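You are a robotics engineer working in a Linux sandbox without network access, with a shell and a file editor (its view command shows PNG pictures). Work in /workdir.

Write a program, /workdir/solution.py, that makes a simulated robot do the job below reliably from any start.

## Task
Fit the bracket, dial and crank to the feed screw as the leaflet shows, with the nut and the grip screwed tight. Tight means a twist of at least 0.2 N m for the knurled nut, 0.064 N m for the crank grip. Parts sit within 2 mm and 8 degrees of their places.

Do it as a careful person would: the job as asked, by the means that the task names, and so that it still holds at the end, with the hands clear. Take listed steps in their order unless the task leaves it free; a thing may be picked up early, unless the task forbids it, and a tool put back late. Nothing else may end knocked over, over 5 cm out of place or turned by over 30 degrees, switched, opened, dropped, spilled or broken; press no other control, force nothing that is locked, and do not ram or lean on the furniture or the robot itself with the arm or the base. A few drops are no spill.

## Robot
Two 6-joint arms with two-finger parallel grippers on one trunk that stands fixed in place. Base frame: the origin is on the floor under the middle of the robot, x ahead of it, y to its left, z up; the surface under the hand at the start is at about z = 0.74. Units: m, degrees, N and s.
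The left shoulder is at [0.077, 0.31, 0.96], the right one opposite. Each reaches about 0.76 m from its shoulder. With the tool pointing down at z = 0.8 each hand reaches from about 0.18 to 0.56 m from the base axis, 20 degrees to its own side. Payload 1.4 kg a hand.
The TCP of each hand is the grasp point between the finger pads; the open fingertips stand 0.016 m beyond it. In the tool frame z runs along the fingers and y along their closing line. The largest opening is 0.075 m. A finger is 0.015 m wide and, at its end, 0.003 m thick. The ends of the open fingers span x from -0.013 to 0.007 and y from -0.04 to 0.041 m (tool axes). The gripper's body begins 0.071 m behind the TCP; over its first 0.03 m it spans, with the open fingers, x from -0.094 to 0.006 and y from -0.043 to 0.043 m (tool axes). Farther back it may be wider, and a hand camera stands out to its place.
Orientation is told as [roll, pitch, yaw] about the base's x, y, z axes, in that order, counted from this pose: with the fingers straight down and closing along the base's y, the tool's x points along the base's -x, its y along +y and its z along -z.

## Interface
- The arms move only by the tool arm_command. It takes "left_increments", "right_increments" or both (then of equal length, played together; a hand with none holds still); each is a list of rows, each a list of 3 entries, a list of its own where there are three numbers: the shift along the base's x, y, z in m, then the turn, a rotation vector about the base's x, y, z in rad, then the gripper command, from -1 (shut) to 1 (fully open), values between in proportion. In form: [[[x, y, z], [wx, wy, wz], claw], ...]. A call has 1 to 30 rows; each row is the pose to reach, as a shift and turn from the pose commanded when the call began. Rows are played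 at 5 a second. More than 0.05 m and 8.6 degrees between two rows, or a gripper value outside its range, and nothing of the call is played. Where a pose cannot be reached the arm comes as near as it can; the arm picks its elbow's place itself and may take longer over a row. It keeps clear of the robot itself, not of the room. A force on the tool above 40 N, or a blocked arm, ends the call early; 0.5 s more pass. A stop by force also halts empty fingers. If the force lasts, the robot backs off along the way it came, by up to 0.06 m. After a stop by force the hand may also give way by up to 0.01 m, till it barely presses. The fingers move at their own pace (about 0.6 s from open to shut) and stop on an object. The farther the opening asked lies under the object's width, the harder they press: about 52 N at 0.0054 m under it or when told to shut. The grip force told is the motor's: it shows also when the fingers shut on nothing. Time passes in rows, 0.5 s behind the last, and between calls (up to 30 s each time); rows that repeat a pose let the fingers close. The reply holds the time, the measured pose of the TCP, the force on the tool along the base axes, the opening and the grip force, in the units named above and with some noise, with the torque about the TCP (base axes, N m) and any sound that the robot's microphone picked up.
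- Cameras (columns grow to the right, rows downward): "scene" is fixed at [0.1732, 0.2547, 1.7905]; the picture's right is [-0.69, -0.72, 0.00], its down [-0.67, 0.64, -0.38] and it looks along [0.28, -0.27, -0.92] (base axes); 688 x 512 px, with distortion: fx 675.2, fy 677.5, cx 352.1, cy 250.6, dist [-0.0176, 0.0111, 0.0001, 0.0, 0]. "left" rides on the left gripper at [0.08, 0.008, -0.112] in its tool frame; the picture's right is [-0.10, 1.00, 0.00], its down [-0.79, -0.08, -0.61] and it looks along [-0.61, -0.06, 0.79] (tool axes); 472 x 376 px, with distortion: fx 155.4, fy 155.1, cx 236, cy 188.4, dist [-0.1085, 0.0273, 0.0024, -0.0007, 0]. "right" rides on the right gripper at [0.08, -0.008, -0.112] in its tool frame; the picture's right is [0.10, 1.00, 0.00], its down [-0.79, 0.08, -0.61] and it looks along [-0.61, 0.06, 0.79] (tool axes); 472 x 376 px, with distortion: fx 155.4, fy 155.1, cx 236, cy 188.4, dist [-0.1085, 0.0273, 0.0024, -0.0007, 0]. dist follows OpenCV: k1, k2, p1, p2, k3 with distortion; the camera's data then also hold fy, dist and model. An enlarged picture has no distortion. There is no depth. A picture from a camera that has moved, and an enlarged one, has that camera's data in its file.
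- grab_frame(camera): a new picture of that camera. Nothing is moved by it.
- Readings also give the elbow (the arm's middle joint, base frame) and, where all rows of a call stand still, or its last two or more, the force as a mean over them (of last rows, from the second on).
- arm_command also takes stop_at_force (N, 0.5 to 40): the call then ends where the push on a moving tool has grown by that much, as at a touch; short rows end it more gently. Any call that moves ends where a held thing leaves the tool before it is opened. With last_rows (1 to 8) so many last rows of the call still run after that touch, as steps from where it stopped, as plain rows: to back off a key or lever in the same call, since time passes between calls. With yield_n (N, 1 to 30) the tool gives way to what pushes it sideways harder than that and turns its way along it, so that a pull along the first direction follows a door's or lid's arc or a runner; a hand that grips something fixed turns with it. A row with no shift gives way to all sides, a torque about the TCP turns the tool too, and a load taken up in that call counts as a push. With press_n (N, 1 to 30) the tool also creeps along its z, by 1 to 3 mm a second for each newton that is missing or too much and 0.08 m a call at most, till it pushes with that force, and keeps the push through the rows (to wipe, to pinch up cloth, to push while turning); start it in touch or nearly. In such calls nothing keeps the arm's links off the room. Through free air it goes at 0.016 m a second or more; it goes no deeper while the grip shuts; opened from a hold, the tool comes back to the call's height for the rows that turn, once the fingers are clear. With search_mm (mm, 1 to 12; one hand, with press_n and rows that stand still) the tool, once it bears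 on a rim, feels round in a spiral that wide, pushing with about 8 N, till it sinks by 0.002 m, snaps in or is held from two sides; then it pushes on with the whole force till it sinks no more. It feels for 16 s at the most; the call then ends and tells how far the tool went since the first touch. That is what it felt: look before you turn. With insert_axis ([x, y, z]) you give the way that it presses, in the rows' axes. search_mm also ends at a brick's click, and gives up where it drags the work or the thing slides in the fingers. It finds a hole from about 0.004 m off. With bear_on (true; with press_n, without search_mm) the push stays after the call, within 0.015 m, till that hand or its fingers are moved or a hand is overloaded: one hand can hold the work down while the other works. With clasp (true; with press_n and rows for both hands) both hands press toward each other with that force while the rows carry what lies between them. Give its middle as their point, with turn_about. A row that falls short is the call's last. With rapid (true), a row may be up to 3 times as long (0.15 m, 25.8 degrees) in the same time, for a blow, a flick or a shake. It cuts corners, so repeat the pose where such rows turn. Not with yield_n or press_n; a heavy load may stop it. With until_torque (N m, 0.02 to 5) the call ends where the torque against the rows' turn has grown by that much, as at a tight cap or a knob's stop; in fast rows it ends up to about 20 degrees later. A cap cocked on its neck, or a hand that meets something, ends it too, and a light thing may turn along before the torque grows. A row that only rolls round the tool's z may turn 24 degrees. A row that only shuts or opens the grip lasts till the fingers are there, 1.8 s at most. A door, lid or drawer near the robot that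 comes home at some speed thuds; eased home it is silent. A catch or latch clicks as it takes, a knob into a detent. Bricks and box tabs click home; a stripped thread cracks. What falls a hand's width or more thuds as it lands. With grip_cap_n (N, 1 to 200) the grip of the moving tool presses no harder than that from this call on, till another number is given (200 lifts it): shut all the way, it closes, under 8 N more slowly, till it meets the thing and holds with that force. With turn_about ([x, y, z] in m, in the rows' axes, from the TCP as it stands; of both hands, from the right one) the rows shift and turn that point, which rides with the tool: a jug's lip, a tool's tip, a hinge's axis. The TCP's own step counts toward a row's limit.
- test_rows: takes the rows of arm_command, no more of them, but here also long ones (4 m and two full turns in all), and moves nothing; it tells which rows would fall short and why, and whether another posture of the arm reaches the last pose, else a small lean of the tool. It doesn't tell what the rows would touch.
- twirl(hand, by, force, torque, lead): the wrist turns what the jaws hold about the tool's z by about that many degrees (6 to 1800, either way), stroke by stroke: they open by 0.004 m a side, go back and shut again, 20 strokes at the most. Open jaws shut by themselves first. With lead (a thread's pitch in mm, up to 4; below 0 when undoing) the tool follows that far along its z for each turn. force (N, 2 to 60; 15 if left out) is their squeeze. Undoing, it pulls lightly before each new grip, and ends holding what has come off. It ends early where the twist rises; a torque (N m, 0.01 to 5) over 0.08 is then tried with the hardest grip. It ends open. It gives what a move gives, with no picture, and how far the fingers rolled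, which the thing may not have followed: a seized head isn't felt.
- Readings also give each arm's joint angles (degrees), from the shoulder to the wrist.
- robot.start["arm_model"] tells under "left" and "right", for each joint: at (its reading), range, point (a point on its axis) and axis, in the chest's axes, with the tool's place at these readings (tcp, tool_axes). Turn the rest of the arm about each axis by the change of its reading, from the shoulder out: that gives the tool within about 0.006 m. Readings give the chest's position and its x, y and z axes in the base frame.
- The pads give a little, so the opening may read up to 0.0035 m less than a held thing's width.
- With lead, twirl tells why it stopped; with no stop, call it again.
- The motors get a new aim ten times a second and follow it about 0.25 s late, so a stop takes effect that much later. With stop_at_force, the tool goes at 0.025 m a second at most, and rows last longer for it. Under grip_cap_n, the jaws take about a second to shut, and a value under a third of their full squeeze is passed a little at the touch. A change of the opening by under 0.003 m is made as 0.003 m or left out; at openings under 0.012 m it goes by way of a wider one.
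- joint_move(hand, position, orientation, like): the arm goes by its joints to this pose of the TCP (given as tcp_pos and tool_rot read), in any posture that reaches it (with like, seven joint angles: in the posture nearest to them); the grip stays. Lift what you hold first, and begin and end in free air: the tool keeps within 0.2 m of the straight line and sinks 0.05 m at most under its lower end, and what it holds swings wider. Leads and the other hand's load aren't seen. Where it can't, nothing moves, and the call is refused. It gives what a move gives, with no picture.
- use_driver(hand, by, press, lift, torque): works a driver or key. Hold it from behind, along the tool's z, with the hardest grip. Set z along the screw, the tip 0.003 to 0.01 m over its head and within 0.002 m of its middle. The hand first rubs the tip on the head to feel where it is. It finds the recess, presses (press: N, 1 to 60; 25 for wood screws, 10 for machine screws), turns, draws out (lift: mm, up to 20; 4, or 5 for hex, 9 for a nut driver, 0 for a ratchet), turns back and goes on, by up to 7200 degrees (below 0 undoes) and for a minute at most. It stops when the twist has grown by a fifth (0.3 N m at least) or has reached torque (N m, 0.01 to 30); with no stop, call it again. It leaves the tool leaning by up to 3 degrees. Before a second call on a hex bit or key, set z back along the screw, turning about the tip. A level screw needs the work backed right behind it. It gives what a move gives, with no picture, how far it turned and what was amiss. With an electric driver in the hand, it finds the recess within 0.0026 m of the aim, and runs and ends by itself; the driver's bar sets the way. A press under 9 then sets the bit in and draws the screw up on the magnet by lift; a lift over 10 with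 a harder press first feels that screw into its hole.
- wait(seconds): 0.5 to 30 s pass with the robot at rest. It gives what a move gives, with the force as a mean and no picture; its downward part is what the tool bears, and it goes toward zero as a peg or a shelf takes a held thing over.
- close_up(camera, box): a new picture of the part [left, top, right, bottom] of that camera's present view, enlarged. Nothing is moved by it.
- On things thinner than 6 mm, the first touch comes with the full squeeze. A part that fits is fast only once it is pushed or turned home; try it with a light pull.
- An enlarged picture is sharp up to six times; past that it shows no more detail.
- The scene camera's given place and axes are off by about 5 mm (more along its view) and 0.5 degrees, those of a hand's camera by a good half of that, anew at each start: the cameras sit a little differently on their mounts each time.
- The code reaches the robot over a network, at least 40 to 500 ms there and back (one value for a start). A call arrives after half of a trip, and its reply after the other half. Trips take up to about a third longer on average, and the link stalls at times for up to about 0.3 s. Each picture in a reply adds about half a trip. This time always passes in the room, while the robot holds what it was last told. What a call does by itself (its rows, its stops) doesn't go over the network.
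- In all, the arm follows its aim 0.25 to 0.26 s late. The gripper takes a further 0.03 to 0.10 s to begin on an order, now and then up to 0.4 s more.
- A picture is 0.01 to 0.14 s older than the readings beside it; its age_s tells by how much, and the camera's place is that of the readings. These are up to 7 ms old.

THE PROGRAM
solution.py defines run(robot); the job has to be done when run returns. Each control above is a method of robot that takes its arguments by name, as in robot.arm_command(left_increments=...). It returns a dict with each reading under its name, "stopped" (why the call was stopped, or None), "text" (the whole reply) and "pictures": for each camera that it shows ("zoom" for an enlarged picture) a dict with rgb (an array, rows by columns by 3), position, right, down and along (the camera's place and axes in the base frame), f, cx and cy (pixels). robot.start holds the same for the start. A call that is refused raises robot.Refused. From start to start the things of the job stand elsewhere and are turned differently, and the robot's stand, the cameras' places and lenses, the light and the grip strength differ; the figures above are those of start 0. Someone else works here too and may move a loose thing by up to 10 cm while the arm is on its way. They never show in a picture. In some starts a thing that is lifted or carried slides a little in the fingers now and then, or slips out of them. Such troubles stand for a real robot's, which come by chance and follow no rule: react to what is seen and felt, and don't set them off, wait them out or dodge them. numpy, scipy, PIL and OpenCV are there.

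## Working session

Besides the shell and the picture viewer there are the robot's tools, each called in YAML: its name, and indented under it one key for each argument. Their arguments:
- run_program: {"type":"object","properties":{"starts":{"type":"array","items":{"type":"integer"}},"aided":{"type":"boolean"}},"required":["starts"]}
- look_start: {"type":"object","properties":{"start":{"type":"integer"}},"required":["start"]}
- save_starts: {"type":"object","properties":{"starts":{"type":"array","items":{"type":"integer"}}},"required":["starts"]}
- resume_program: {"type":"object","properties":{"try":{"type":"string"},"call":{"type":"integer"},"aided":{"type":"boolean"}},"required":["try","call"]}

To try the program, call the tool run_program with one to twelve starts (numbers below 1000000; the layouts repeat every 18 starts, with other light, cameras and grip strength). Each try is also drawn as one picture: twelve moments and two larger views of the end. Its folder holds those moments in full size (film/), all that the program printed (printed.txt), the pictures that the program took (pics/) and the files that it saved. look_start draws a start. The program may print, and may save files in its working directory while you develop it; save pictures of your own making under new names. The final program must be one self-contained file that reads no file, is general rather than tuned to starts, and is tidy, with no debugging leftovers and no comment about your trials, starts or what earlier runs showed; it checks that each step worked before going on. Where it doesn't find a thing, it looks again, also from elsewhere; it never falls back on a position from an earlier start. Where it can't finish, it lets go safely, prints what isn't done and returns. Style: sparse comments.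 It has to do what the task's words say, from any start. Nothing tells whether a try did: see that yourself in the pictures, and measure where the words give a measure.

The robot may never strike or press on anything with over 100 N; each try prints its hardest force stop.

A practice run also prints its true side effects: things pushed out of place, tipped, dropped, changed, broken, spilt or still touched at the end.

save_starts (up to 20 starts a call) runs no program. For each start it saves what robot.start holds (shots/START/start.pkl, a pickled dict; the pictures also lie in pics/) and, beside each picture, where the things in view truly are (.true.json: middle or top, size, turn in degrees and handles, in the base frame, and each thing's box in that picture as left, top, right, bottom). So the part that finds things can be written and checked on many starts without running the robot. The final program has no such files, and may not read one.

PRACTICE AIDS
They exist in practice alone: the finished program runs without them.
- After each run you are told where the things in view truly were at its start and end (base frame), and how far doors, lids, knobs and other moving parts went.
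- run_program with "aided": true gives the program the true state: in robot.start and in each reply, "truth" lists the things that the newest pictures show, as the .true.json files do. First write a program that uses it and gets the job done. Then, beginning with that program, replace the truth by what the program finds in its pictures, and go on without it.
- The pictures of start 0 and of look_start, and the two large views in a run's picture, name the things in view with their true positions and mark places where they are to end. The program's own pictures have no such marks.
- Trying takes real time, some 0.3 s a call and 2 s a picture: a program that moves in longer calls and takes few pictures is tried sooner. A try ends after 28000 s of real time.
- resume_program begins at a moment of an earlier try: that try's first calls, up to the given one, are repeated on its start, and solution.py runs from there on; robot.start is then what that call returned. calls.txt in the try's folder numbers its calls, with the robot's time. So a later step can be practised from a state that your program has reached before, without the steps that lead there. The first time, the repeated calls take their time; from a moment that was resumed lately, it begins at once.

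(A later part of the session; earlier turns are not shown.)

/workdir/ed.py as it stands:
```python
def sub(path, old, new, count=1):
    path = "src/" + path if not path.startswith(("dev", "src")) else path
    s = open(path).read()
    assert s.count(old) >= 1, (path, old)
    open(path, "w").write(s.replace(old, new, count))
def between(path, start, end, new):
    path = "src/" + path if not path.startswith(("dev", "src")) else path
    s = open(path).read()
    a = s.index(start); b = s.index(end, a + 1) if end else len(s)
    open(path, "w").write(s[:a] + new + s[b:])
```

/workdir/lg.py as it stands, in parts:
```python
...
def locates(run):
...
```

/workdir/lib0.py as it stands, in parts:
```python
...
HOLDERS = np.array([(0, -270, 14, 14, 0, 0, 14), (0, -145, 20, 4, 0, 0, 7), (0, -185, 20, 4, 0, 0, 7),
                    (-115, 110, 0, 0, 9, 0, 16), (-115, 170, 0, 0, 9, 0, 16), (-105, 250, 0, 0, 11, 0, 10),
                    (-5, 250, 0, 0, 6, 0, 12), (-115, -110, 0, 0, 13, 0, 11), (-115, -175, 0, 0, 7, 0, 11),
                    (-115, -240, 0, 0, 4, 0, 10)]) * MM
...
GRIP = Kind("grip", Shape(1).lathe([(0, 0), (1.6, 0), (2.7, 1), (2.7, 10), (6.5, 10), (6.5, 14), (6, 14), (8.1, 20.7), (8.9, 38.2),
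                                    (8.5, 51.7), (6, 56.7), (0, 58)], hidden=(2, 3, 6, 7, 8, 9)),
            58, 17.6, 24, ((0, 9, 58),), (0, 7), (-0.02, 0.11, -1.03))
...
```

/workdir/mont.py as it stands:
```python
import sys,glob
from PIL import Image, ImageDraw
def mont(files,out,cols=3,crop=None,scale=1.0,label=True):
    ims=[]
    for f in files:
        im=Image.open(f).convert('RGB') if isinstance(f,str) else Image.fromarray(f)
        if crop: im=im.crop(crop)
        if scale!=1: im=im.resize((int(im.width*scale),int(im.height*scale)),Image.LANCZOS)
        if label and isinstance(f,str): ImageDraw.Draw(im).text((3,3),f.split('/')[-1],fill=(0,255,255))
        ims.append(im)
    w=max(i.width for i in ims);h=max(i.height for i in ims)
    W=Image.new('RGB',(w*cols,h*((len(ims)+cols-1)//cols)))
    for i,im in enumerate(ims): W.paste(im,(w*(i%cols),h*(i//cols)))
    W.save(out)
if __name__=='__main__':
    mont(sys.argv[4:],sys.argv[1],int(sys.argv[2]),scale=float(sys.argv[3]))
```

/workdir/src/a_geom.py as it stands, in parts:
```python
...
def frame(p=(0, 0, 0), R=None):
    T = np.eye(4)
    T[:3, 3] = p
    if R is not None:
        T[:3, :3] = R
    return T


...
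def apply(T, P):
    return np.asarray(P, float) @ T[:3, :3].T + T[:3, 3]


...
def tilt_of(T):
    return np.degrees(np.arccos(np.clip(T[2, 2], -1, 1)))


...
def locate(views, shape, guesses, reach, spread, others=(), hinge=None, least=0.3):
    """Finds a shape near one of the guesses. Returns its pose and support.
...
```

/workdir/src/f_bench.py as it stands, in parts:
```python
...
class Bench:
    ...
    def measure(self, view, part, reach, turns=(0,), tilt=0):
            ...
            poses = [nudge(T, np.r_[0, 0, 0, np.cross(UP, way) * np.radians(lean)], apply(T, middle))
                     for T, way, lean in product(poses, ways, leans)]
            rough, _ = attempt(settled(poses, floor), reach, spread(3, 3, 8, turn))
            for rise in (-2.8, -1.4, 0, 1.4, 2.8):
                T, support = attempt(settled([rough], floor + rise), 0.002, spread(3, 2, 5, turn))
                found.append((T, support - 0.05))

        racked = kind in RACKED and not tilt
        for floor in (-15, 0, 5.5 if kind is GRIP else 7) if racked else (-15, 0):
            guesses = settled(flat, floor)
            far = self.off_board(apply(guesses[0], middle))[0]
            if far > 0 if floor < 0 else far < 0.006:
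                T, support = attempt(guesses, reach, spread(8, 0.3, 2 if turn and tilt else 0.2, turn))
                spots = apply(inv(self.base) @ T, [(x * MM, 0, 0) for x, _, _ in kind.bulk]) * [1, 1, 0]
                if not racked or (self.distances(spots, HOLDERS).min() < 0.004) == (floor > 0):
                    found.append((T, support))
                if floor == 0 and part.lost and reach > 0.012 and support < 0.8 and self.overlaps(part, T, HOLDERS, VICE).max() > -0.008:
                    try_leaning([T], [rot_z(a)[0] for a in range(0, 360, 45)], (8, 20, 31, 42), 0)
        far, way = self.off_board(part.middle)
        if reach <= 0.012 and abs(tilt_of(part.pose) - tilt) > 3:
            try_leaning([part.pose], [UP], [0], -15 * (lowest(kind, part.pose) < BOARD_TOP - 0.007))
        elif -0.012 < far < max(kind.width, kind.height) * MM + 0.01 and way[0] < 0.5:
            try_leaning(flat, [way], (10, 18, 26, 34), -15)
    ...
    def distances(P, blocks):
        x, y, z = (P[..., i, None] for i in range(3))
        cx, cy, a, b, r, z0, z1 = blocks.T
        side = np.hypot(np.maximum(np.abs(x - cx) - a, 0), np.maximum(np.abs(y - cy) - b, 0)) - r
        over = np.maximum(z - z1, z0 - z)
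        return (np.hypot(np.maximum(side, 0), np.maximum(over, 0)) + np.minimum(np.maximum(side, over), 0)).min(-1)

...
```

View /workdir/m.png

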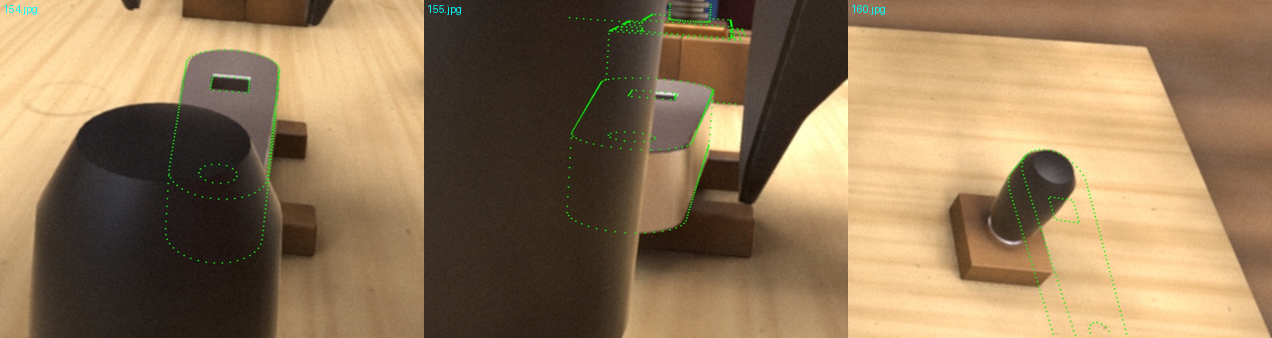

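```bash
cd /workdir && grep -n "grip" runs/064_start126/notes.txt | head -8 | cut -c1-150; awk '/CHECKPOINT p6_1/{f=1} /CHECKPOINT p7_1/{f=0} f' runs/064_start126/notes.txt | grep "PLAN\|travel" | head -12; grep -n -A42 "^class View" src/a_geom.py | sed -n 1,5p; grep -n -A28 "def clear" src/a_geom.py;  grep -n -A24 "def contour" src/a_geom.py
```

```text
50:7s measure grip 0 (0.640) [-1.1 -268.2 5.5] 0.020 -0.000 #18
51:7s spot grip 0.211 0.640 0.020
59:7s measure grip 0 (0.330) [-120.8 178.8 5.5] 0.002 -0.000 #21
60:7s spot grip 0.140 0.330 0.002
65:8s measure grip 0 (0.594) [-0.9 -269.8 5.5] 0.010 0.000 #23
66:8s spot grip 0.304 0.594 0.010
74:8s measure grip 0 (0.637) [-2.8 -269.1 5.5] 0.017 0.000 #26
75:8s spot grip 0.220 0.637 0.017
30s PLAN crank  right 11.6 pitch 45.0 90.4
31s travel left [290.0 430.0 1030.0] [141.1 140.7 140.7]
31s travel right [480.3 -261.8 809.9] [21.5 21.5 22.3]
31s travel right [440.2 -236.1 925.0] [35.5 35.5 104.4]
34s travel right [460.8 -243.7 905.0] [101.1 99.8 99.8]
38s PLAN crank  right 11.9 pitch 45.0 90.6
38s travel right [480.7 -261.1 834.9] [99.2 38.7 38.7]
38s travel right [479.4 -111.1 967.2] [33.2 17.5 17.5]
39s travel left [336.7 9.3 953.9] [134.3 70.8 72.5]
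242:class View:
243-    """A picture with the pose T (right, down, along) of its camera."""
244-
245-    def __init__(self, pic):
246-        self.rgb = np.asarray(pic["rgb"])
286:    def clear(self, P, bodies=()):
287-        """Which points are in the picture and hidden neither by the bodies nor by the hands."""
288-        ok = self.inside(self.project(P))
289-        for shape, T in [*bodies, *self.covers]:
290-            back = inv(T)
291-            idx = np.flatnonzero(ok)
292-            ok[idx] = ~shape.hides(apply(back, self.eye), apply(back, P[idx]))
293-        return ok
294-
295-    def contour(self, shape, T, bodies=()):
296-        P, tangent = shape.contour(apply(inv(T), self.eye))
297-        P, tangent = apply(T, P), tangent @ T[:3, :3].T
298-        ok = self.clear(P, [(shape, T), *(b for b in bodies if b[0] is not shape or b[1] is not T)])
299-        return P[ok], tangent[ok]
300-
301-    def normals(self, P, tangent):
302-        uv = self.project(P)
303-        t = unit(self.project(P + tangent * 1e-4) - uv)
304-        return uv, np.c_[-t[:, 1], t[:, 0]]
305-
306-    def slopes(self, uv, n, reach, along=1.0):
307-        """Edge strength at whole steps from -reach to reach along the normals."""
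308-        steps = np.arange(-reach - 1, reach + 2)[None, :, None]
309-        t = np.c_[n[:, 1], -n[:, 0]][:, None] * along
310-        line = uv[:, None] + steps * n[:, None]
311-        prof = (self.sample(line - t) + self.sample(line) + self.sample(line + t)) / 3
312-        level = np.sqrt((prof[:, 2:] + prof[:, :-2]).mean(2) / 256 + 0.1)
313-        return np.linalg.norm(prof[:, 2:] - prof[:, :-2], axis=2) / (2 * level)
314-
170:    def contour(self, eye):
171-        """Points and tangents of the edges that face the eye."""
172-        P, T, N1, N2 = self.edges.transpose(1, 0, 2)
173-        f1, f2 = (((eye - P) * N).sum(1) > 0 for N in (N1, N2))
174-        keep = (f1 != f2) | (f1 & self.sharp)
175-        P, T = [P[keep]], [T[keep]]
176-        x, y, r, z, nr, nz = self.cones.T
177-        c = (nr * r + nz * (z - eye[2])) / (nr * np.hypot(eye[0] - x, eye[1] - y) + 1e-9)
178-        ok = np.abs(c) < 1
179-        for s in (1, -1):
180-            a = np.arctan2(eye[1] - y, eye[0] - x) + s * np.arccos(np.clip(c, -1, 1))
181-            P.append(np.c_[x + r * np.cos(a), y + r * np.sin(a), z][ok])
182-            T.append(np.c_[-nz * np.cos(a), -nz * np.sin(a), nr][ok])
183-        return np.concatenate(P), np.concatenate(T)
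184-
185-    def hides(self, eye, P, slack=0.25 * MM):
186-        """Which points lie behind this solid, seen from the eye."""
187-        out = np.zeros(len(P), bool)
188-        ray = P - eye
189-        way = unit(ray)
190-        for planes, mid, radius in self.blocks:
191-            near = np.flatnonzero(~out & (np.linalg.norm(np.cross(way, mid - eye), axis=1) < radius))
192-            if not len(near):
193-                continue
194-            start = planes[:, :3] @ eye + planes[:, 3] + slack
--
209:    def contour(self, eye):
210-        found = [(T, *shape.contour(apply(inv(T), eye))) for shape, T in self.bodies]
211-        return [np.concatenate(a) for a in zip(*((apply(T, P), tangent @ T[:3, :3].T) for T, P, tangent in found))]
212-
213-    def hides(self, eye, P):
214-        return np.any([shape.hides(apply(inv(T), eye), apply(inv(T), P)) for shape, T in self.bodies], 0)
215-
216-
217-def edge_field(img, blur):
218-    """Edge direction as a doubled angle; its length saturates with the contrast."""
219-    img = np.sqrt(img + 20) * 22
220-    gx, gy = (cv2.Sobel(img, cv2.CV_32F, *d) / 8 for d in ((1, 0), (0, 1)))
221-    xx, yy, xy = (gx * gx).sum(2), (gy * gy).sum(2), (gx * gy).sum(2)
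222-    return cv2.GaussianBlur(np.dstack([xx - yy, 2 * xy]) / (xx + yy + 50)[..., None], (0, 0), blur)
223-
224-
225-def stencil(uv, n):
226-    """Edge points drawn for matching against an edge field, and the pixel of its corner."""
227-    corner = np.floor(uv.min(0)).astype(int)
228-    x, y = (uv - corner).astype(int).T
229-    out = np.zeros((y.max() + 1, x.max() + 1, 2), np.float32)
230-    np.add.at(out, (y, x), np.c_[n[:, 0] ** 2 - n[:, 1] ** 2, 2 * n[:, 0] * n[:, 1]] / len(uv))
231-    return out, corner
232-
233-
--
295:    def contour(self, shape, T, bodies=()):
296-        P, tangent = shape.contour(apply(inv(T), self.eye))
297-        P, tangent = apply(T, P), tangent @ T[:3, :3].T
298-        ok = self.clear(P, [(shape, T), *(b for b in bodies if b[0] is not shape or b[1] is not T)])
299-        return P[ok], tangent[ok]
300-
301-    def normals(self, P, tangent):
302-        uv = self.project(P)
303-        t = unit(self.project(P + tangent * 1e-4) - uv)
304-        return uv, np.c_[-t[:, 1], t[:, 0]]
305-
306-    def slopes(self, uv, n, reach, along=1.0):
307-        """Edge strength at whole steps from -reach to reach along the normals."""
308-        steps = np.arange(-reach - 1, reach + 2)[None, :, None]
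309-        t = np.c_[n[:, 1], -n[:, 0]][:, None] * along
310-        line = uv[:, None] + steps * n[:, None]
311-        prof = (self.sample(line - t) + self.sample(line) + self.sample(line + t)) / 3
312-        level = np.sqrt((prof[:, 2:] + prof[:, :-2]).mean(2) / 256 + 0.1)
313-        return np.linalg.norm(prof[:, 2:] - prof[:, :-2], axis=2) / (2 * level)
314-
315-    def offsets(self, uv, n, sigma, along=1.0):
316-        """Distance along each normal to the likeliest edge, and how far to trust it."""
317-        reach = int(np.ceil(2.5 * sigma.max())) + 1
318-        g = self.slopes(uv, n, reach, along)
319-        steps = np.arange(-reach + 1, reach)
```

```bash
cd /workdir && for r in runs/063_* runs/064_*; do echo $r $(awk '/CHECKPOINT p0_1/{exit}1' $r/notes.txt | grep "measure grip" | awk '$7<-260 && $7>-280 {print $5}') "| survey looks" $(awk '/CHECKPOINT p0_1/{exit}1' $r/notes.txt | grep -c " look ") "| approach" $(awk '/CHECKPOINT p9_1/{f=1}f' $r/notes.txt | grep "measure grip" | awk '{print $5}'); done; d=runs/064_start126/dbg;  python mont.py m.png 3 0.7 $d/018.jpg $d/023.jpg $d/026.jpg
```

```text
runs/063_start120 (0.635) (0.659) (0.606) (0.670) | survey looks 12 | approach
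runs/063_start128 (0.871) | survey looks 6 | approach (0.817)
runs/063_start133 (0.612) (0.644) (0.597) (0.665) | survey looks 12 | approach
runs/063_start140 (0.848) | survey looks 6 | approach
runs/064_start126 (0.640) (0.594) (0.637) (0.659) | survey looks 14 | approach (0.561)
runs/064_start130 (0.770) | survey looks 6 | approach (0.628)
runs/064_start132 (0.730) | survey looks 12 | approach (0.600)
runs/064_start134 (0.837) | survey looks 6 | approach (0.661)
runs/064_start137 (0.693) | survey looks 6 | approach (0.522)
runs/064_start139 (0.860) | survey looks 6 | approach (0.611)
runs/064_start141 (0.860) | survey looks 6 | approach (0.750)
runs/064_start151 (0.782) | survey looks 6 | approach (0.633)
```

View /workdir/m.png

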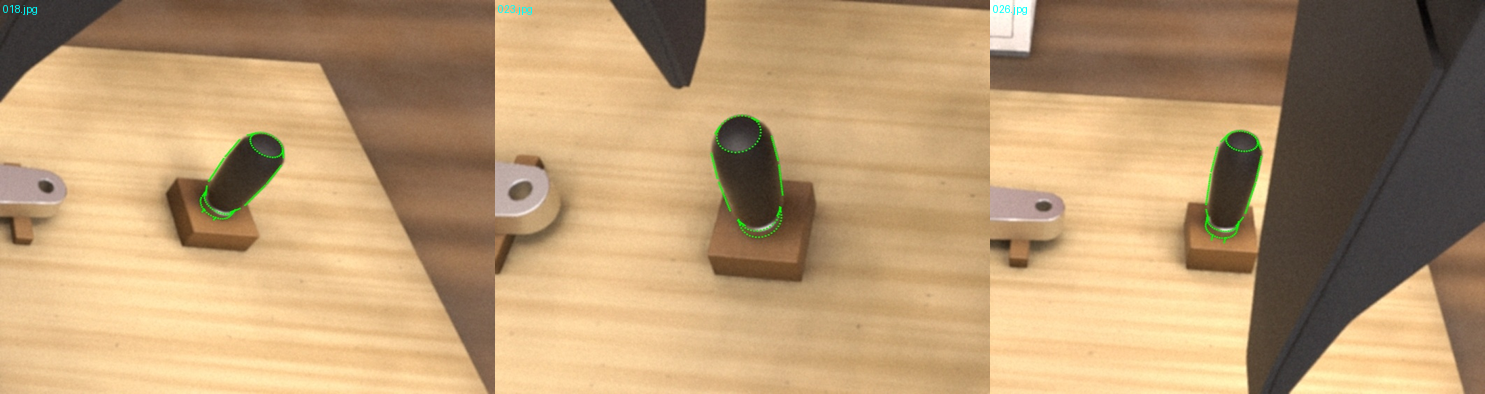

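```bash
cd /workdir && f=""; for s in 137 126 151; do r=runs/064_start$s; awk '/CHECKPOINT p9_1/{f=1}f' $r/notes.txt | grep "measure grip\|held" | head -4 | cut -c1-120; for n in $(awk '/CHECKPOINT p9_1/{f=1}f' $r/notes.txt | grep "measure grip\|held" | head -3 | sed 's/.*#//'); do f="$f $r/dbg/$n.jpg"; done; done;  python mont.py m.png 3 0.75 $f; sed -n 1,58p src/c_parts.py | grep -n -A8 "def rack"
```

```text
43s measure grip 0 (0.522) [-1.9 -270.0 5.5] 0.017 -0.000 #214
43s held 0.957 [1.7 -0.5 -0.8 0.1 0.4 0.0] at [-0.4 -270.4 4.5] 0.314 #215
43s held 0.727 [0.4 -0.5 0.8 0.1 0.7 0.0] at [-0.9 -270.1 36.0] 1.015 #216
44s held 0.687 [0.0 -0.9 0.1 -0.1 0.0 0.0] at [-0.9 -46.8 183.0] 0.604 #221 #222
51s measure grip 0 (0.561) [-1.9 -270.1 5.5] 0.009 -0.000 #245
51s held 0.902 [1.6 -0.3 -1.5 0.1 0.4 0.0] at [-0.2 -270.3 4.1] 0.322 #246
51s held 0.933 [0.1 -0.0 -0.1 0.1 0.4 0.0] at [0.4 -270.2 4.4] 0.633 #247
52s held 0.812 [-0.5 -0.1 -0.5 -0.1 -0.6 -0.0] at [-2.3 -269.5 37.7] 0.367 #248
36s measure grip 0 (0.633) [-1.6 -270.0 5.5] 0.022 -0.000 #204
36s held 0.975 [1.5 -1.5 -0.8 -0.0 0.3 0.0] at [-0.9 -270.9 4.1] 0.349 #205
36s held 0.975 [0.8 -0.9 0.5 -0.0 0.2 0.0] at [-0.5 -271.6 4.7] 0.526 #206
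36s held 0.893 [0.0 0.2 0.2 -0.0 1.0 0.0] at [0.1 -268.8 36.8] 0.990 #207
38:def rack():
39-    """What the holders hide."""
40-    s, a = Shape(), (np.arange(12) + 0.5) * np.pi / 6
41-    out = np.c_[np.cos(a), np.sin(a)]
42-    for x, y, *half, radius, foot, top in HOLDERS / MM:
43-        s.block([(*p, z) for p in np.sign(out) * half + out * (radius + 2) + [x, y] for z in (foot - 1, top + 1)])
44-    return s
45-
46-
```

View /workdir/m.png

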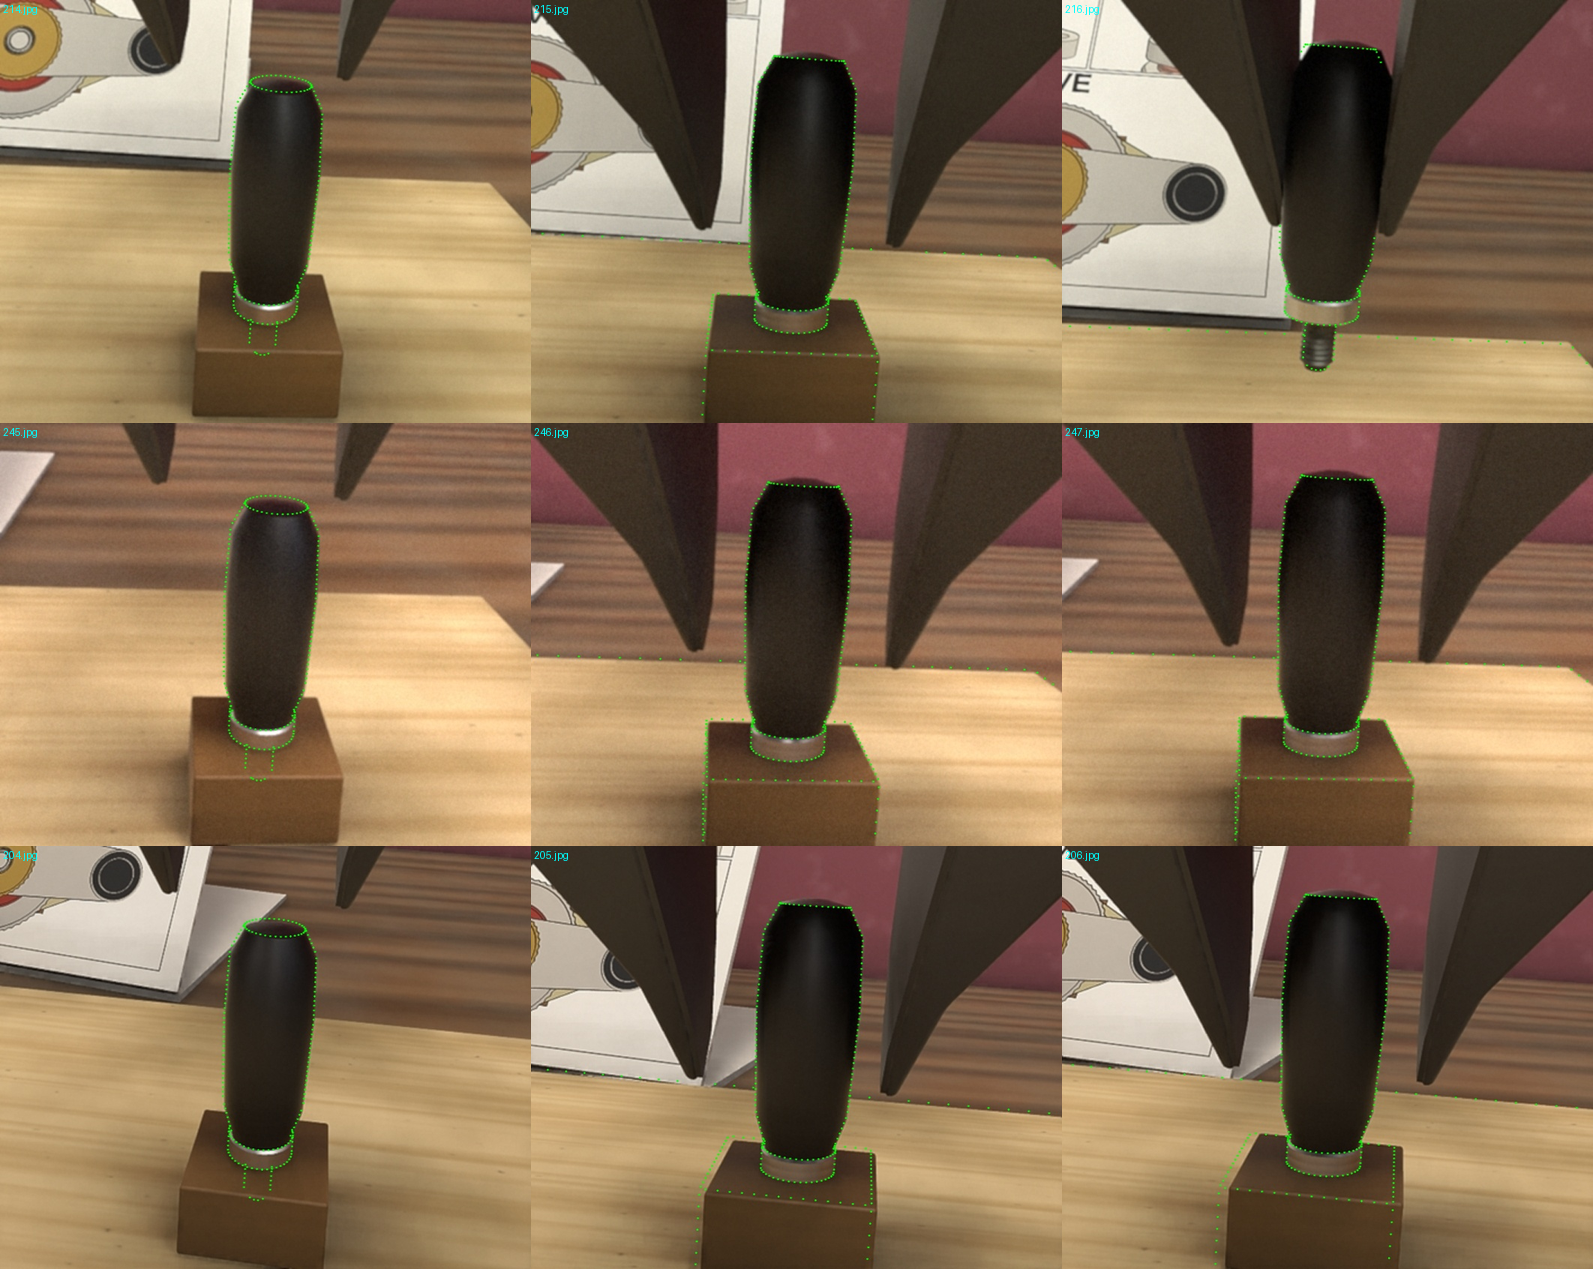

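```bash
cd /workdir && ls -la runs/*/log.pkl | awk '{print $5,$9}' | tail -30 | tr '\n' ' '; cat lg.py; cat t63.py
```

```text
543960 runs/047_start118/log.pkl 2211921 runs/048_start109/log.pkl 13438 runs/049_start100/log.pkl 19928023 runs/049_start106/log.pkl 19365729 runs/049_start109/log.pkl 21481920 runs/049_start113/log.pkl 1614454 runs/052_start100/log.pkl 2418690 runs/052_start208/log.pkl 2269774 runs/052_start219/log.pkl 1403459 runs/052_start227/log.pkl 1976314 runs/052_start237/log.pkl 2423377 runs/052_start3/log.pkl 20139876 runs/053_start100/log.pkl 12478 runs/053_start109/log.pkl 17722570 runs/053_start111/log.pkl 17564664 runs/053_start125/log.pkl 1270294 runs/054_start100/log.pkl 2359406 runs/055_start109/log.pkl 2085799 runs/056_start111/log.pkl 3775300 runs/057_start111/log.pkl 10297086 runs/058_start111/log.pkl 3603180 runs/059_start111/log.pkl 11963837 runs/060_start111/log.pkl 13892053 runs/061_start111/log.pkl 32200337 runs/062_start111/log.pkl 36575125 runs/063_start120/log.pkl 19888545 runs/063_start128/log.pkl 32901344 runs/063_start133/log.pkl 26656126 runs/063_start140/log.pkl 16517875 runs/064_start151/log.pkl import pickle, numpy as np, cv2
exec(open('lib0.py').read(), globals())
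def load(run):
    out=[]
    with open(f'runs/{run}/log.pkl','rb') as f:
        while True:
            try: out.append(pickle.load(f))
            except EOFError: break
    return out
SH={k.name:k.shape for k in KINDS}|{"BOARD":BOARD,"SCREW":SCREW}
def shp(n): return hand(n) if isinstance(n,(int,np.integer)) else SH.get(n)
def locates(run):
    L=load(run); raw={r[1]:r for r in L if r[0]=='view'}
    for r in L:
        if r[0]!='locate': continue
        _,cnt,fn,vs,name,guesses,reach,spr,others,hinge,least,out=r
        def mk(vs=vs):
            res=[]
            for uid,T,cov in vs:
                _,_,jpg,f,c,dist,read=raw[uid]
                v=View(dict(rgb=cv2.imdecode(jpg,1),position=read[:3,3],right=read[:3,0],down=read[:3,1],along=read[:3,2],f=f[0],fy=f[1],cx=c[0],cy=c[1],dist=dist))
                v.T=T; v.covers=[(shp(n),P) for n,P in cov if shp(n) is not None]; res.append(v)
            return res
        yield dict(cnt=cnt,fn=fn,views=mk,name=name,guesses=guesses,reach=reach,spread=spr,others=[(shp(n),P) for n,P in others if shp(n) is not None],othern=others,hinge=hinge,least=least,T=out[0],support=out[1],uids=[v[0] for v in vs])
def side_view(v,T,zs,rs):
    """picture laid on the plane through the axis facing the eye"""
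    eye=apply(inv(T),v.eye); d=unit(eye*[1,1,0]); s=np.cross(UP,d)
    P=apply(T,(rs[None,:,None]*s+zs[:,None,None]*UP)*MM)
    v.img=v.rgb.astype(np.float32)
    return v.sample(v.project(P)).clip(0,255).astype(np.uint8), np.degrees(np.arctan2(eye[2]-zs.mean()*MM,norm(eye[:2])))
# replay the leaning bracket views through the new measure
from lg import *
class Rb: pass
for run in sys.argv[1:] if (sys:=__import__('sys')) else 0:
    rb=Rb();rb.start=pickle.load(open('shots/0/start.pkl','rb'));b=Bench(rb);done=set()
    for L in locates(run):
        if L['name']!='bracket' or 'measure' not in L['fn'] or L['uids'][0] in done or not 12<tilt_of(L['T'])<45 or L['support']<.6: continue
        done.add(L['uids'][0]);v=L['views']()[0];b.base=next(T for n,T in L['othern'] if n=='BOARD');p=b.parts[1]
        mid=apply(L['T'],[0,0,.01]);p.pose=frame(mid+[.004,-.003,-.01]) if L['reach']>.012 else L['guesses'][0]
        T,s=b.identify(v,p,False) if L['reach']>.012 else b.measure(v,p,.012)
        print(run,L['cnt'],L['reach'],f"old {L['support']-.05:.2f} new {s:.2f}",np.round(np.r_[(apply(T,[0,0,.01])-mid)*1e3,tilt_of(T),tilt_of(L['T']),(lowest(BRACKET,T)-.755)*1e3],1),np.round((mid-b.base[:3,3])*1e3,1))
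```

```bash
cd /workdir && cat > t64.py <<'E'
from lg import *
for run in ['063_start120','063_start133','063_start128','063_start140','064_start151','052_start100','052_start208','052_start219','052_start3','053_start111','053_start125']:
    out=[]
    for L in locates(run):
        if L['name']!='grip' or 'measure' not in L['fn'] or L['support']<.5 or tilt_of(L['T'])>3: continue
        z=(L['guesses'][0][2,3]-.755)*1e3
        if z<3: continue
        v=L['views']()[0]; r=[]
        for f in (3.5,4,4.5,5.5):
            T=L['guesses'][0]; ray=apply(T,[0,0,.029])-v.eye
            G=frame(ray*(f-z)*1e-3/ray[2])@T
            r.append(locate([v],GRIP.shape,[G],L['reach'],L['spread'],L['others'])[1])
        out.append('/'.join(f'{x:.2f}'[2:] for x in r))
    print(run,*out)
E
python t64.py
```

```text
063_start120 76/67/67/62 85/73/69/66 73/62/60/61 77/70/72/68
063_start133 73/66/62/62 79/71/68/63 69/60/56/60 78/77/74/68
063_start128 93/88/88/87 79/84/94/82
063_start140 91/85/82/85
064_start151 91/83/80/77 79/89/85/62
052_start100 77/66/66/68
052_start208 53/52/52/54 80/79/76/69
052_start219 91/86/81/79
052_start3 92/85/85/76
053_start111 94/88/89/88 93/93/93/92 82/89/91/73
053_start125 92/84/85/87 94/96/97/97 82/84/96/73
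```

```bash
cd /workdir && python - <<'E'
from ed import *
sub('src/f_bench.py','5.5 if kind is GRIP else 7','3.7 if kind is GRIP else 7')
sub('src/f_bench.py','''                if not racked or (self.distances(spots, HOLDERS).min() < 0.004) == (floor > 0):''','''                aside = self.distances(spots, HOLDERS).min()
                if not racked or (aside < 0.008 if floor > 0 else aside > 0.004):''')
E
for r in runs/063_* runs/064_*; do echo $r $(awk '/CHECKPOINT p0_1/{exit}1' $r/notes.txt | grep -A1 " spot " | awk '/ spot /{s=$(NF-1); n=$3} /credible/{ if(s>0.5) printf "%s %.2f/%.2f%s ", substr(n,1,5), s, $3, (s>0.66 && $4=="True" && $5=="True")?"":"!"}'); done
```

```text
runs/063_start120 dial 0.69/0.92 thrus 0.85/0.92 thrus 0.85/0.91 hub 0.87/0.80 brack 0.87/0.91 nut 0.96/0.08 black 0.76/0.67 fibre 0.88/0.55 crank 0.82/0.96 grip 0.64/0.30! grip 0.66/0.51! grip 0.61/0.31! grip 0.67/0.44
runs/063_start128 brack 0.81/0.93 thrus 0.86/0.78 thrus 0.86/0.77 hub 0.84/0.41 dial 0.90/0.40 fibre 0.97/0.73 nut 0.91/0.82 black 0.83/0.57 crank 0.79/0.89! crank 0.98/0.79 grip 0.87/0.38
runs/063_start133 dial 0.68/0.93 thrus 0.84/0.91 nut 0.85/0.86 thrus 0.83/0.91 hub 0.91/0.58 black 0.77/0.67 fibre 0.82/0.47 brack 0.83/0.93 crank 0.96/0.65 grip 0.61/0.32! grip 0.64/0.54! grip 0.60/0.28! grip 0.67/0.51
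runs/063_start140 dial 0.65/0.87! thrus 0.88/0.93 thrus 0.87/0.93 hub 0.83/0.73 black 0.77/0.94 nut 0.86/0.98 fibre 0.93/0.80 crank 0.54/0.81! dial 0.75/0.98 brack 0.90/0.93 crank 0.93/0.89 grip 0.85/0.46
runs/064_start126 brack 0.83/0.97 thrus 0.90/0.89 thrus 0.90/0.93 hub 0.89/0.92 black 0.74/0.52 fibre 0.85/0.61 crank 0.80/0.93 nut 0.89/0.62 grip 0.64/0.27! dial 0.87/0.59 grip 0.59/0.55! grip 0.64/0.29! grip 0.66/0.41!
runs/064_start130 brack 0.79/0.97 dial 0.90/0.96 thrus 0.88/0.87 thrus 0.84/0.85 nut 0.91/0.70 black 0.78/0.59 fibre 0.89/0.79 hub 0.91/0.57 crank 0.95/0.56 grip 0.77/0.39
runs/064_start132 dial 0.80/0.90 thrus 0.81/0.94 thrus 0.83/0.90 brack 0.79/0.98 hub 0.90/0.69 black 0.84/0.56 nut 0.94/0.79 fibre 0.87/0.59 grip 0.73/0.36 crank 0.51/0.74! crank 0.56/0.73! crank 0.76/0.67
runs/064_start134 thrus 0.88/0.95 dial 0.88/0.98 thrus 0.83/0.93 brack 0.83/0.94 hub 0.94/0.70 black 0.79/0.88 fibre 0.90/0.88 crank 0.94/0.95 nut 0.92/0.07 grip 0.84/0.49
runs/064_start137 brack 0.76/0.98 thrus 0.80/0.91 thrus 0.80/0.92 dial 0.83/0.86 nut 0.87/0.63 black 0.81/0.62 fibre 0.82/0.70 crank 0.95/0.97 hub 0.88/0.47 grip 0.69/0.39
runs/064_start139 thrus 0.85/0.92 thrus 0.83/0.88 dial 0.91/0.93 brack 0.85/0.97 nut 0.86/0.98 black 0.81/0.67 fibre 0.93/0.78 crank 0.52/0.79! hub 0.89/0.47 crank 0.94/0.82 grip 0.86/0.41
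runs/064_start141 thrus 0.86/0.94 thrus 0.91/0.91 dial 0.93/0.97 brack 0.82/0.94 black 0.77/0.77 fibre 0.93/0.85 nut 0.87/0.70 crank 0.95/0.92 hub 0.92/0.35 grip 0.86/0.49
runs/064_start151 dial 0.78/0.90 thrus 0.85/0.95 thrus 0.81/0.94 nut 0.86/0.78 hub 0.91/0.73 black 0.81/0.65 fibre 0.86/0.81 brack 0.85/0.94 crank 0.94/0.77 grip 0.78/0.45
```

```bash
cd /workdir && grep -n "CHECKPOINT\|PLAN\|TROUBLE\|PROBE\|SABOT\|HANDOVER\|BLOCKED" runs/062_start111/notes.txt | cut -c1-140 | head -90
```

```text
1:0s CHECKPOINT p5_3 call 432 t 0
8:1s PLAN fibre washer  right 6.105 pitch 45.0 70.0
67:3s CHECKPOINT p6_1 call 477 t 624.1
68:3s PLAN crank  right 8.667 pitch 45.0 91.5
81:3s SABOTAGE crank 6 [-99.2 -111.9 141.2]
84:3s TROUBLE Lost the crank has left the fingers
86:3s CHECKPOINT p6_2 call 490 t 650.8
101:5s PLAN crank  right 9.657 pitch 45.0 51.4
174:8s CHECKPOINT p9_1 call 547 t 720.2
175:8s PLAN grip  right 11.9 pitch 45.0 -10.000
249:11s PROBE [0.2 7.4 2.6] [2.6 2.4 6.7]
255:11s TROUBLE Trouble the grip didn't go into the crank
258:11s CHECKPOINT p9_2 call 594 t 785.2
274:11s PLAN grip  right 11.9 pitch 45.0 -10.000
347:14s PROBE [0.6 4.4 -1.0] [5.4 1.8 5.5]
353:14s TROUBLE Trouble the grip didn't go into the crank
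356:14s CHECKPOINT p9_3 call 654 t 854.5
387:16s PLAN grip  right 11.7 pitch 45.0 40.3
391:17s TROUBLE Lost the grip isn't where it was
394:17s CHECKPOINT p9_4 call 685 t 897.4
400:17s PLAN grip  right 11.9 pitch 45.0 40.0
487:21s PROBE [-0.2 11.3 0.3] [6.1 2.1 4.1]
494:21s TROUBLE Trouble the grip didn't go into the crank
497:21s CHECKPOINT p9_5 call 744 t 972.1
510:21s PLAN grip  right 11.9 pitch 45.0 40.0
574:23s PROBE [-0.2 -1.5 3.3] [-4.7 -3.5 0.0]
594:24s CHECKPOINT p6_3 call 810 t 1048.6
602:25s PLAN crank  left 10.6 pitch 72.0 -86.5
622:28s HANDOVER 10.3 [300.0 100.0 960.0] 47.0 pitch 45.0
647:29s CHECKPOINT p6_4 call 866 t 1130.2
648:29s PLAN crank  right 9.065 pitch 45.0 69.7
722:32s CHECKPOINT p9_6 call 916 t 1187.7
723:32s PLAN grip  right 11.9 pitch 45.0 -60.0
825:37s PROBE [1.0 1.0 6.4] [4.4 2.4 6.5]
846:38s TROUBLE Lost the grip didn't stay where it was set down
849:38s CHECKPOINT p6_5 call 992 t 1289.6
857:38s PLAN crank  left 8.621 pitch 72.0 -83.9
902:41s CHECKPOINT p6_6 call 1026 t 1328.1
903:41s PLAN crank  right 10.3 pitch 45.0 81.1
951:44s CHECKPOINT p7_1 call 1059 t 1375.6
952:44s PLAN black washer  right 11.5 pitch 45.0 10.000
957:44s TROUBLE Trouble the black washer lies otherwise than it seemed
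959:44s CHECKPOINT p7_2 call 1063 t 1383.5
960:44s PLAN black washer  right 6.179 pitch 45.0 10.000
974:45s SABOTAGE black washer 9 [-47.0 -114.6 238.5]
977:45s TROUBLE Lost the black washer has left the fingers
979:45s CHECKPOINT p7_3 call 1077 t 1408.8
985:45s PLAN black washer  right 6.123 pitch 45.0 60.0
1060:48s CHECKPOINT p8_1 call 1132 t 1467.9
1061:48s PLAN nut  right 9.872 pitch 45.0 -0.000
1073:49s TROUBLE Lost the fingers didn't close on the nut
1075:49s CHECKPOINT p8_2 call 1143 t 1489.7
1084:49s PLAN nut  right 9.061 pitch 45.0 50.0
1103:50s SABOTAGE nut 8 [16.2 -238.5 223.0]
1106:50s TROUBLE Lost the nut has left the fingers
1108:50s CHECKPOINT p8_3 call 1165 t 1520.3
1117:50s TROUBLE Lost no hand can take the nut where it lies
1119:50s CHECKPOINT p8_4 call 1170 t 1527.1
1320:73s PLAN nut  right 7.816 pitch 40.0 -58.6
1324:73s TROUBLE Lost the nut isn't where it was
1326:73s CHECKPOINT p8_5 call 1230 t 1607.4
1585:102s TROUBLE Lost no hand can take the nut where it lies
1587:102s CHECKPOINT p8_11 call 1304 t 1702.8
1781:122s PLAN nut  right 7.139 pitch 45.0 -58.7
1785:122s TROUBLE Lost the nut isn't where it was
1787:122s CHECKPOINT p8_12 call 1362 t 1780.8
2045:149s TROUBLE Lost no hand can take the nut where it lies
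```

```bash
cd /workdir && sed -n '205,257p;770,848p' runs/062_start111/notes.txt | grep -v "sight\|travel\|look\|first, seated" | cut -c1-135
```

```text
9s   glide 0.215 [-0.2 -0.1 -0.2 0.2 -1.0 -0.3] [2.4 1.3 -1.6] [-2.6 -3.1 -0.6] 65
9s   glide 0.211 [-0.1 -1.1 -0.4 0.2 -1.0 -0.2] [2.8 0.3 -1.9] [0.7 0.0 1.1] 66
9s   glide 0.209 [-0.4 -0.0 1.2 0.2 -1.0 -0.1] [2.9 0.6 -0.5] [1.9 1.2 2.8] 66
9s inspect crank 0.934 [-0.6 -0.1 0.5 -0.3 1.8 -89.8] #55 #56
9s    TRUE crank arm [-1.0 -14.0 158.0] foot/top [152.0 165.0] tilt 179 yaw -90.0
9s held 0.897 [0.4 -0.4 0.2 -0.1 -0.1 0.0] at [-0.8 -44.7 168.7] 0.908 #57 #58
9s    TRUE crank grip [-1.0 -44.0 198.0] foot/top [168.0 227.0] tilt 1 yaw -114.0
9s    YAWS acket -92.0 k arm -90.0 d nut -45.0 screw -90.0
9s   glide 0.207 [-0.8 -0.1 -1.4 0.3 -0.9 -0.1] [2.8 0.6 -1.7] [1.3 0.2 1.1] 67
9s   glide 0.203 [-1.3 -0.7 -0.7 0.2 -0.8 -0.2] [2.1 0.1 -1.8] [0.4 0.8 0.2] 67
9s   glide 0.200 [-0.6 0.3 2.2 0.3 -1.0 -0.1] [2.4 0.8 0.7] [3.1 2.6 1.7] 68
9s   glide 0.199 [-1.0 -0.4 -0.4 0.3 -0.9 -0.1] [2.1 0.4 -0.6] [1.3 1.9 1.6] 68
9s inspect crank 0.866 [-0.6 -0.0 0.5 0.0 1.9 -89.9] #59 #60
9s    TRUE crank arm [-1.0 -14.0 158.0] foot/top [152.0 165.0] tilt 179 yaw -90.0
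10s held 0.831 [-0.1 -0.6 0.3 -0.0 0.0 -0.0] at [-0.7 -44.5 158.3] 1.000 #61 #62
10s    TRUE crank grip [-1.0 -44.0 187.0] foot/top [158.0 216.0] tilt 1 yaw -114.0
10s    YAWS acket -92.0 k arm -90.0 d nut -45.0 screw -90.0
10s   glide 0.196 [-0.0 0.8 -0.2 0.3 -1.0 -0.1] [2.7 1.4 0.1] [3.3 1.4 1.2] 69
10s   glide 0.193 [-0.2 -0.2 -0.7 0.3 -0.9 -0.2] [2.8 1.0 -0.5] [1.3 1.9 2.1] 70
10s   glide 0.192 [-1.2 0.7 -1.7 0.3 -0.8 0.0] [2.0 1.9 -1.9] [-0.7 1.7 2.5] 70
10s   glide 0.191 [-1.4 0.4 -1.4 0.6 -0.5 0.1] [1.4 2.2 -2.6] [0.9 1.5 4.2] 70
10s   glide 0.191 [-1.6 0.3 -1.2 1.0 -0.1 0.1] [0.5 2.7 -3.3] [0.8 1.3 4.8] 70
10s   glide 0.191 [-1.5 -0.3 -1.4 1.0 -0.1 0.1] [-0.4 2.8 -4.3] [-0.8 -1.7 3.0] 70
10s   glide 0.191 [-1.5 0.1 -1.3 1.2 0.4 0.3] [-1.4 3.5 -5.0] [3.8 2.5 5.8] 71
10s   glide 0.191 [-1.7 0.7 -1.1 1.2 0.8 0.5] [-2.7 4.8 -5.7] [3.0 3.1 6.1] 72
10s   glide 0.190 [-1.2 -0.3 -0.8 1.0 0.9 0.4] [-3.6 5.0 -6.2] [2.6 2.4 6.7] 72
10s inspect crank 0.658 [-1.5 0.4 1.5 3.5 6.1 -96.4] #63 #64
10s    TRUE crank arm [0.0 -14.0 158.0] foot/top [147.0 168.0] tilt 173 yaw -90.0
11s held 0.832 [-0.5 0.1 0.6 -0.0 0.0 -0.0] at [0.7 -44.6 151.3] 1.337 #65 #66
11s    TRUE crank grip [0.0 -44.0 180.0] foot/top [151.0 210.0] tilt 2 yaw -115.0
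11s    YAWS acket -91.0 k arm -90.0 d nut -45.0 screw -90.0
11s PROBE [0.2 7.4 2.6] [2.6 2.4 6.7]
11s    TRUE crank grip [-6.0 -44.0 189.0] foot/top [160.0 219.0] tilt 1 yaw 6.000
11s    YAWS acket -91.0 k arm -96.0 d nut -45.0 screw -90.0
11s   glide 0.203 [1.6 -1.9 2.7 -0.1 1.0 -0.2] [-3.6 1.6 1.5] [8.8 0.0 1.5] 63
11s   glide 0.210 [2.8 -0.3 1.5 -0.0 0.6 -0.1] [-1.8 1.8 1.7] [-1.6 0.4 -2.6] 62
11s    TRUE crank arm [-2.0 -13.0 158.0] foot/top [152.0 164.0] tilt 180 yaw -96.0
11s TROUBLE Trouble the grip didn't go into the crank
11s    TRUE crank grip [-4.0 -45.0 214.0] foot/top [185.0 243.0] tilt 2 yaw 6.000
11s    YAWS acket -92.0 k arm -96.0 d nut -45.0 screw -90.0
35s    TRUE crank grip [-7.0 -44.0 197.0] foot/top [168.0 227.0] tilt 3 yaw -64.0
35s    YAWS acket -90.0 k arm -90.0 d nut -45.0 screw -90.0
35s   glide 0.214 [0.4 -1.7 -5.4 -0.3 -0.4 -0.5] [0.2 -1.1 -1.3] [-4.4 -3.9 -1.4] 67
35s   glide 0.210 [2.1 1.2 -1.2 0.1 -0.9 -0.3] [2.3 0.4 -0.2] [1.4 0.7 1.7] 68
35s   glide 0.209 [0.7 0.7 -0.4 0.1 -0.9 -0.3] [2.5 0.7 -0.1] [-6.5 -4.1 -1.6] 68
35s   glide 0.210 [-1.8 -0.5 -1.2 -0.2 -0.6 -0.2] [0.8 0.0 -1.0] [-5.6 -5.4 -2.0] 67
35s   glide 0.210 [-1.7 -0.7 -1.4 -0.2 -0.6 -0.3] [0.1 -0.5 -1.9] [-0.8 -0.9 -0.5] 67
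35s   glide 0.205 [1.4 0.8 3.3 0.2 -1.3 -0.3] [2.4 0.4 2.1] [4.7 3.5 0.4] 68
35s   glide 0.208 [-0.5 0.3 0.9 0.1 -0.9 -0.2] [1.8 0.5 1.7] [-1.9 -1.3 -1.9] 67
36s inspect crank 0.908 [-0.3 0.2 0.9 2.1 3.5 -90.4] #205 #206
36s    TRUE crank arm [0.0 -13.0 158.0] foot/top [150.0 166.0] tilt 3 yaw -90.0
36s held 0.814 [-0.9 2.3 0.3 0.2 0.3 -0.0] at [-2.3 -41.5 169.2] 1.203 #207 #208
36s    TRUE crank grip [-2.0 -40.0 198.0] foot/top [169.0 228.0] tilt 3 yaw -64.0
36s    YAWS acket -90.0 k arm -90.0 d nut -45.0 screw -90.0
36s   glide 0.208 [0.1 -1.7 0.3 -0.1 -1.1 -0.2] [2.2 -0.4 2.1] [-0.1 -0.3 -0.7] 67
36s   glide 0.208 [-0.7 0.3 0.5 -0.1 -1.0 0.1] [1.9 0.4 2.6] [0.4 0.7 -0.2] 67
36s inspect crank 0.869 [-0.5 -0.3 0.8 2.0 3.4 -90.2] #209 #210
36s    TRUE crank arm [0.0 -13.0 158.0] foot/top [150.0 166.0] tilt 3 yaw -90.0
36s held 0.832 [0.0 0.0 0.1 -0.3 -0.4 0.0] at [-1.1 -43.8 169.6] 0.736 #211 #212
36s    TRUE crank grip [-1.0 -42.0 199.0] foot/top [169.0 228.0] tilt 3 yaw -65.0
36s    YAWS acket -90.0 k arm -90.0 d nut -45.0 screw -90.0
36s   glide 0.207 [-1.6 0.3 -2.6 0.0 -0.6 0.1] [1.1 0.6 -0.0] [1.3 2.0 -0.1] 68
36s   glide 0.205 [-1.0 0.3 -0.6 0.1 -0.7 0.1] [0.9 0.8 0.5] [2.2 2.9 1.0] 68
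36s   glide 0.201 [-0.3 -0.3 -0.2 0.1 -0.8 0.0] [1.3 0.5 0.5] [1.7 1.6 1.1] 69
36s   glide 0.196 [-0.5 0.5 0.5 0.1 -0.7 0.1] [1.3 1.1 1.1] [3.8 2.5 1.4] 70
36s inspect crank 0.880 [-0.4 -0.1 0.8 2.3 4.1 -90.0] #213 #214
36s    TRUE crank arm [0.0 -13.0 158.0] foot/top [149.0 167.0] tilt 4 yaw -90.0
36s held 0.820 [0.1 -0.2 0.2 -0.0 -0.0 0.0] at [-0.9 -44.7 157.9] 0.734 #215 #216
36s    TRUE crank grip [-1.0 -43.0 187.0] foot/top [158.0 217.0] tilt 3 yaw -65.0
36s    YAWS acket -90.0 k arm -90.0 d nut -45.0 screw -90.0
36s   glide 0.196 [-1.1 0.4 -2.8 0.3 -0.4 0.2] [0.3 1.3 -1.4] [0.8 2.6 3.1] 70
36s   glide 0.195 [-3.6 0.3 -4.2 0.5 0.7 0.4] [-2.7 1.6 -4.5] [3.1 3.0 5.6] 71
36s   glide 0.194 [-3.4 -0.3 -3.4 0.4 1.4 0.5] [-5.0 1.6 -6.2] [4.4 2.4 6.5] 72
37s inspect crank 0.914 [0.1 0.0 0.4 0.4 2.3 -86.4] #217 #218
37s    TRUE crank arm [1.0 -13.0 158.0] foot/top [151.0 165.0] tilt 2 yaw -86.0
37s held 0.705 [0.1 -0.9 1.3 0.0 -0.0 0.0] at [4.1 -45.3 157.4] 1.413 #219 #220
37s    TRUE crank grip [3.0 -45.0 186.0] foot/top [157.0 216.0] tilt 2 yaw -69.0
37s    YAWS acket -90.0 k arm -86.0 d nut -45.0 screw -90.0
37s PROBE [1.0 1.0 6.4] [4.4 2.4 6.5]
37s    TRUE crank grip [-1.0 -52.0 190.0] foot/top [160.0 220.0] tilt 5 yaw -53.0
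37s    YAWS acket -90.0 k arm -90.0 d nut -45.0 screw -90.0
37s   glide 0.200 [2.2 0.7 4.2 -0.2 0.1 -0.0] [0.3 -0.7 1.7] [6.9 0.8 0.1] 61
37s   glide 0.209 [-0.4 -0.3 0.2 -0.3 0.9 -0.0] [-1.2 -1.4 -0.1] [-3.5 -0.6 -2.5] 59
37s    TRUE crank arm [0.0 -14.0 158.0] foot/top [149.0 167.0] tilt 5 yaw -90.0
37s   glide 0.223 [4.6 0.8 5.2 0.1 -0.3 -0.0] [1.8 0.2 2.4] [5.5 0.1 -0.2] 57
37s   glide 0.231 [-0.6 0.1 -2.2 -0.1 1.1 0.1] [-1.1 -0.3 -2.5] [-8.0 -0.5 -3.1] 55
38s held 0.615 [1.0 2.1 -4.1 -0.6 -0.3 0.0] at [1.5 -267.3 20.5] 0.653 #222
38s   glide 0.058 [-0.7 0.6 -0.8 0.1 -0.3 0.1] [0.1 0.8 -1.0] [-4.8 -0.1 1.0] 97
38s   glide 0.055 [-0.1 0.3 -1.6 0.1 -0.6 0.2] [0.5 1.0 -2.3] [-1.2 -0.1 2.0] 97
38s   glide 0.051 [1.3 -0.0 -1.6 0.3 -0.8 0.1] [2.1 0.9 -3.2] [-4.2 0.6 5.3] 97
38s   glide 0.051 [-0.4 0.1 -1.6 0.7 -0.7 0.3] [1.6 1.2 -4.2] [-6.0 0.2 7.0] 97
38s   glide 0.051 [-0.2 0.7 -4.7 1.2 -0.8 0.3] [1.9 2.2 -8.3] [-5.2 2.6 12.0] 97
38s   glide 0.050 [-4.2 2.5 -4.4 2.3 0.1 0.6] [-1.9 5.1 -10.9] [-6.6 2.1 12.8] 97
38s set down [4.3 -4.2 4.9 -2.3 -0.2 -0.6]
38s measure grip 0 (0.206) [5.9 -268.5 5.5] 0.002 -0.000 #223
38s    TRUE crank grip [28.0 -295.0 8.0] foot/top [-4.0 20.0] tilt 90 yaw 8.000
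38s    YAWS acket -90.0 k arm -90.0 d nut -45.0 screw -90.0
38s TROUBLE Lost the grip didn't stay where it was set down
38s    TRUE crank grip [28.0 -295.0 8.0] foot/top [-4.0 20.0] tilt 90 yaw 8.000
38s    YAWS acket -90.0 k arm -90.0 d nut -45.0 screw -90.0
```

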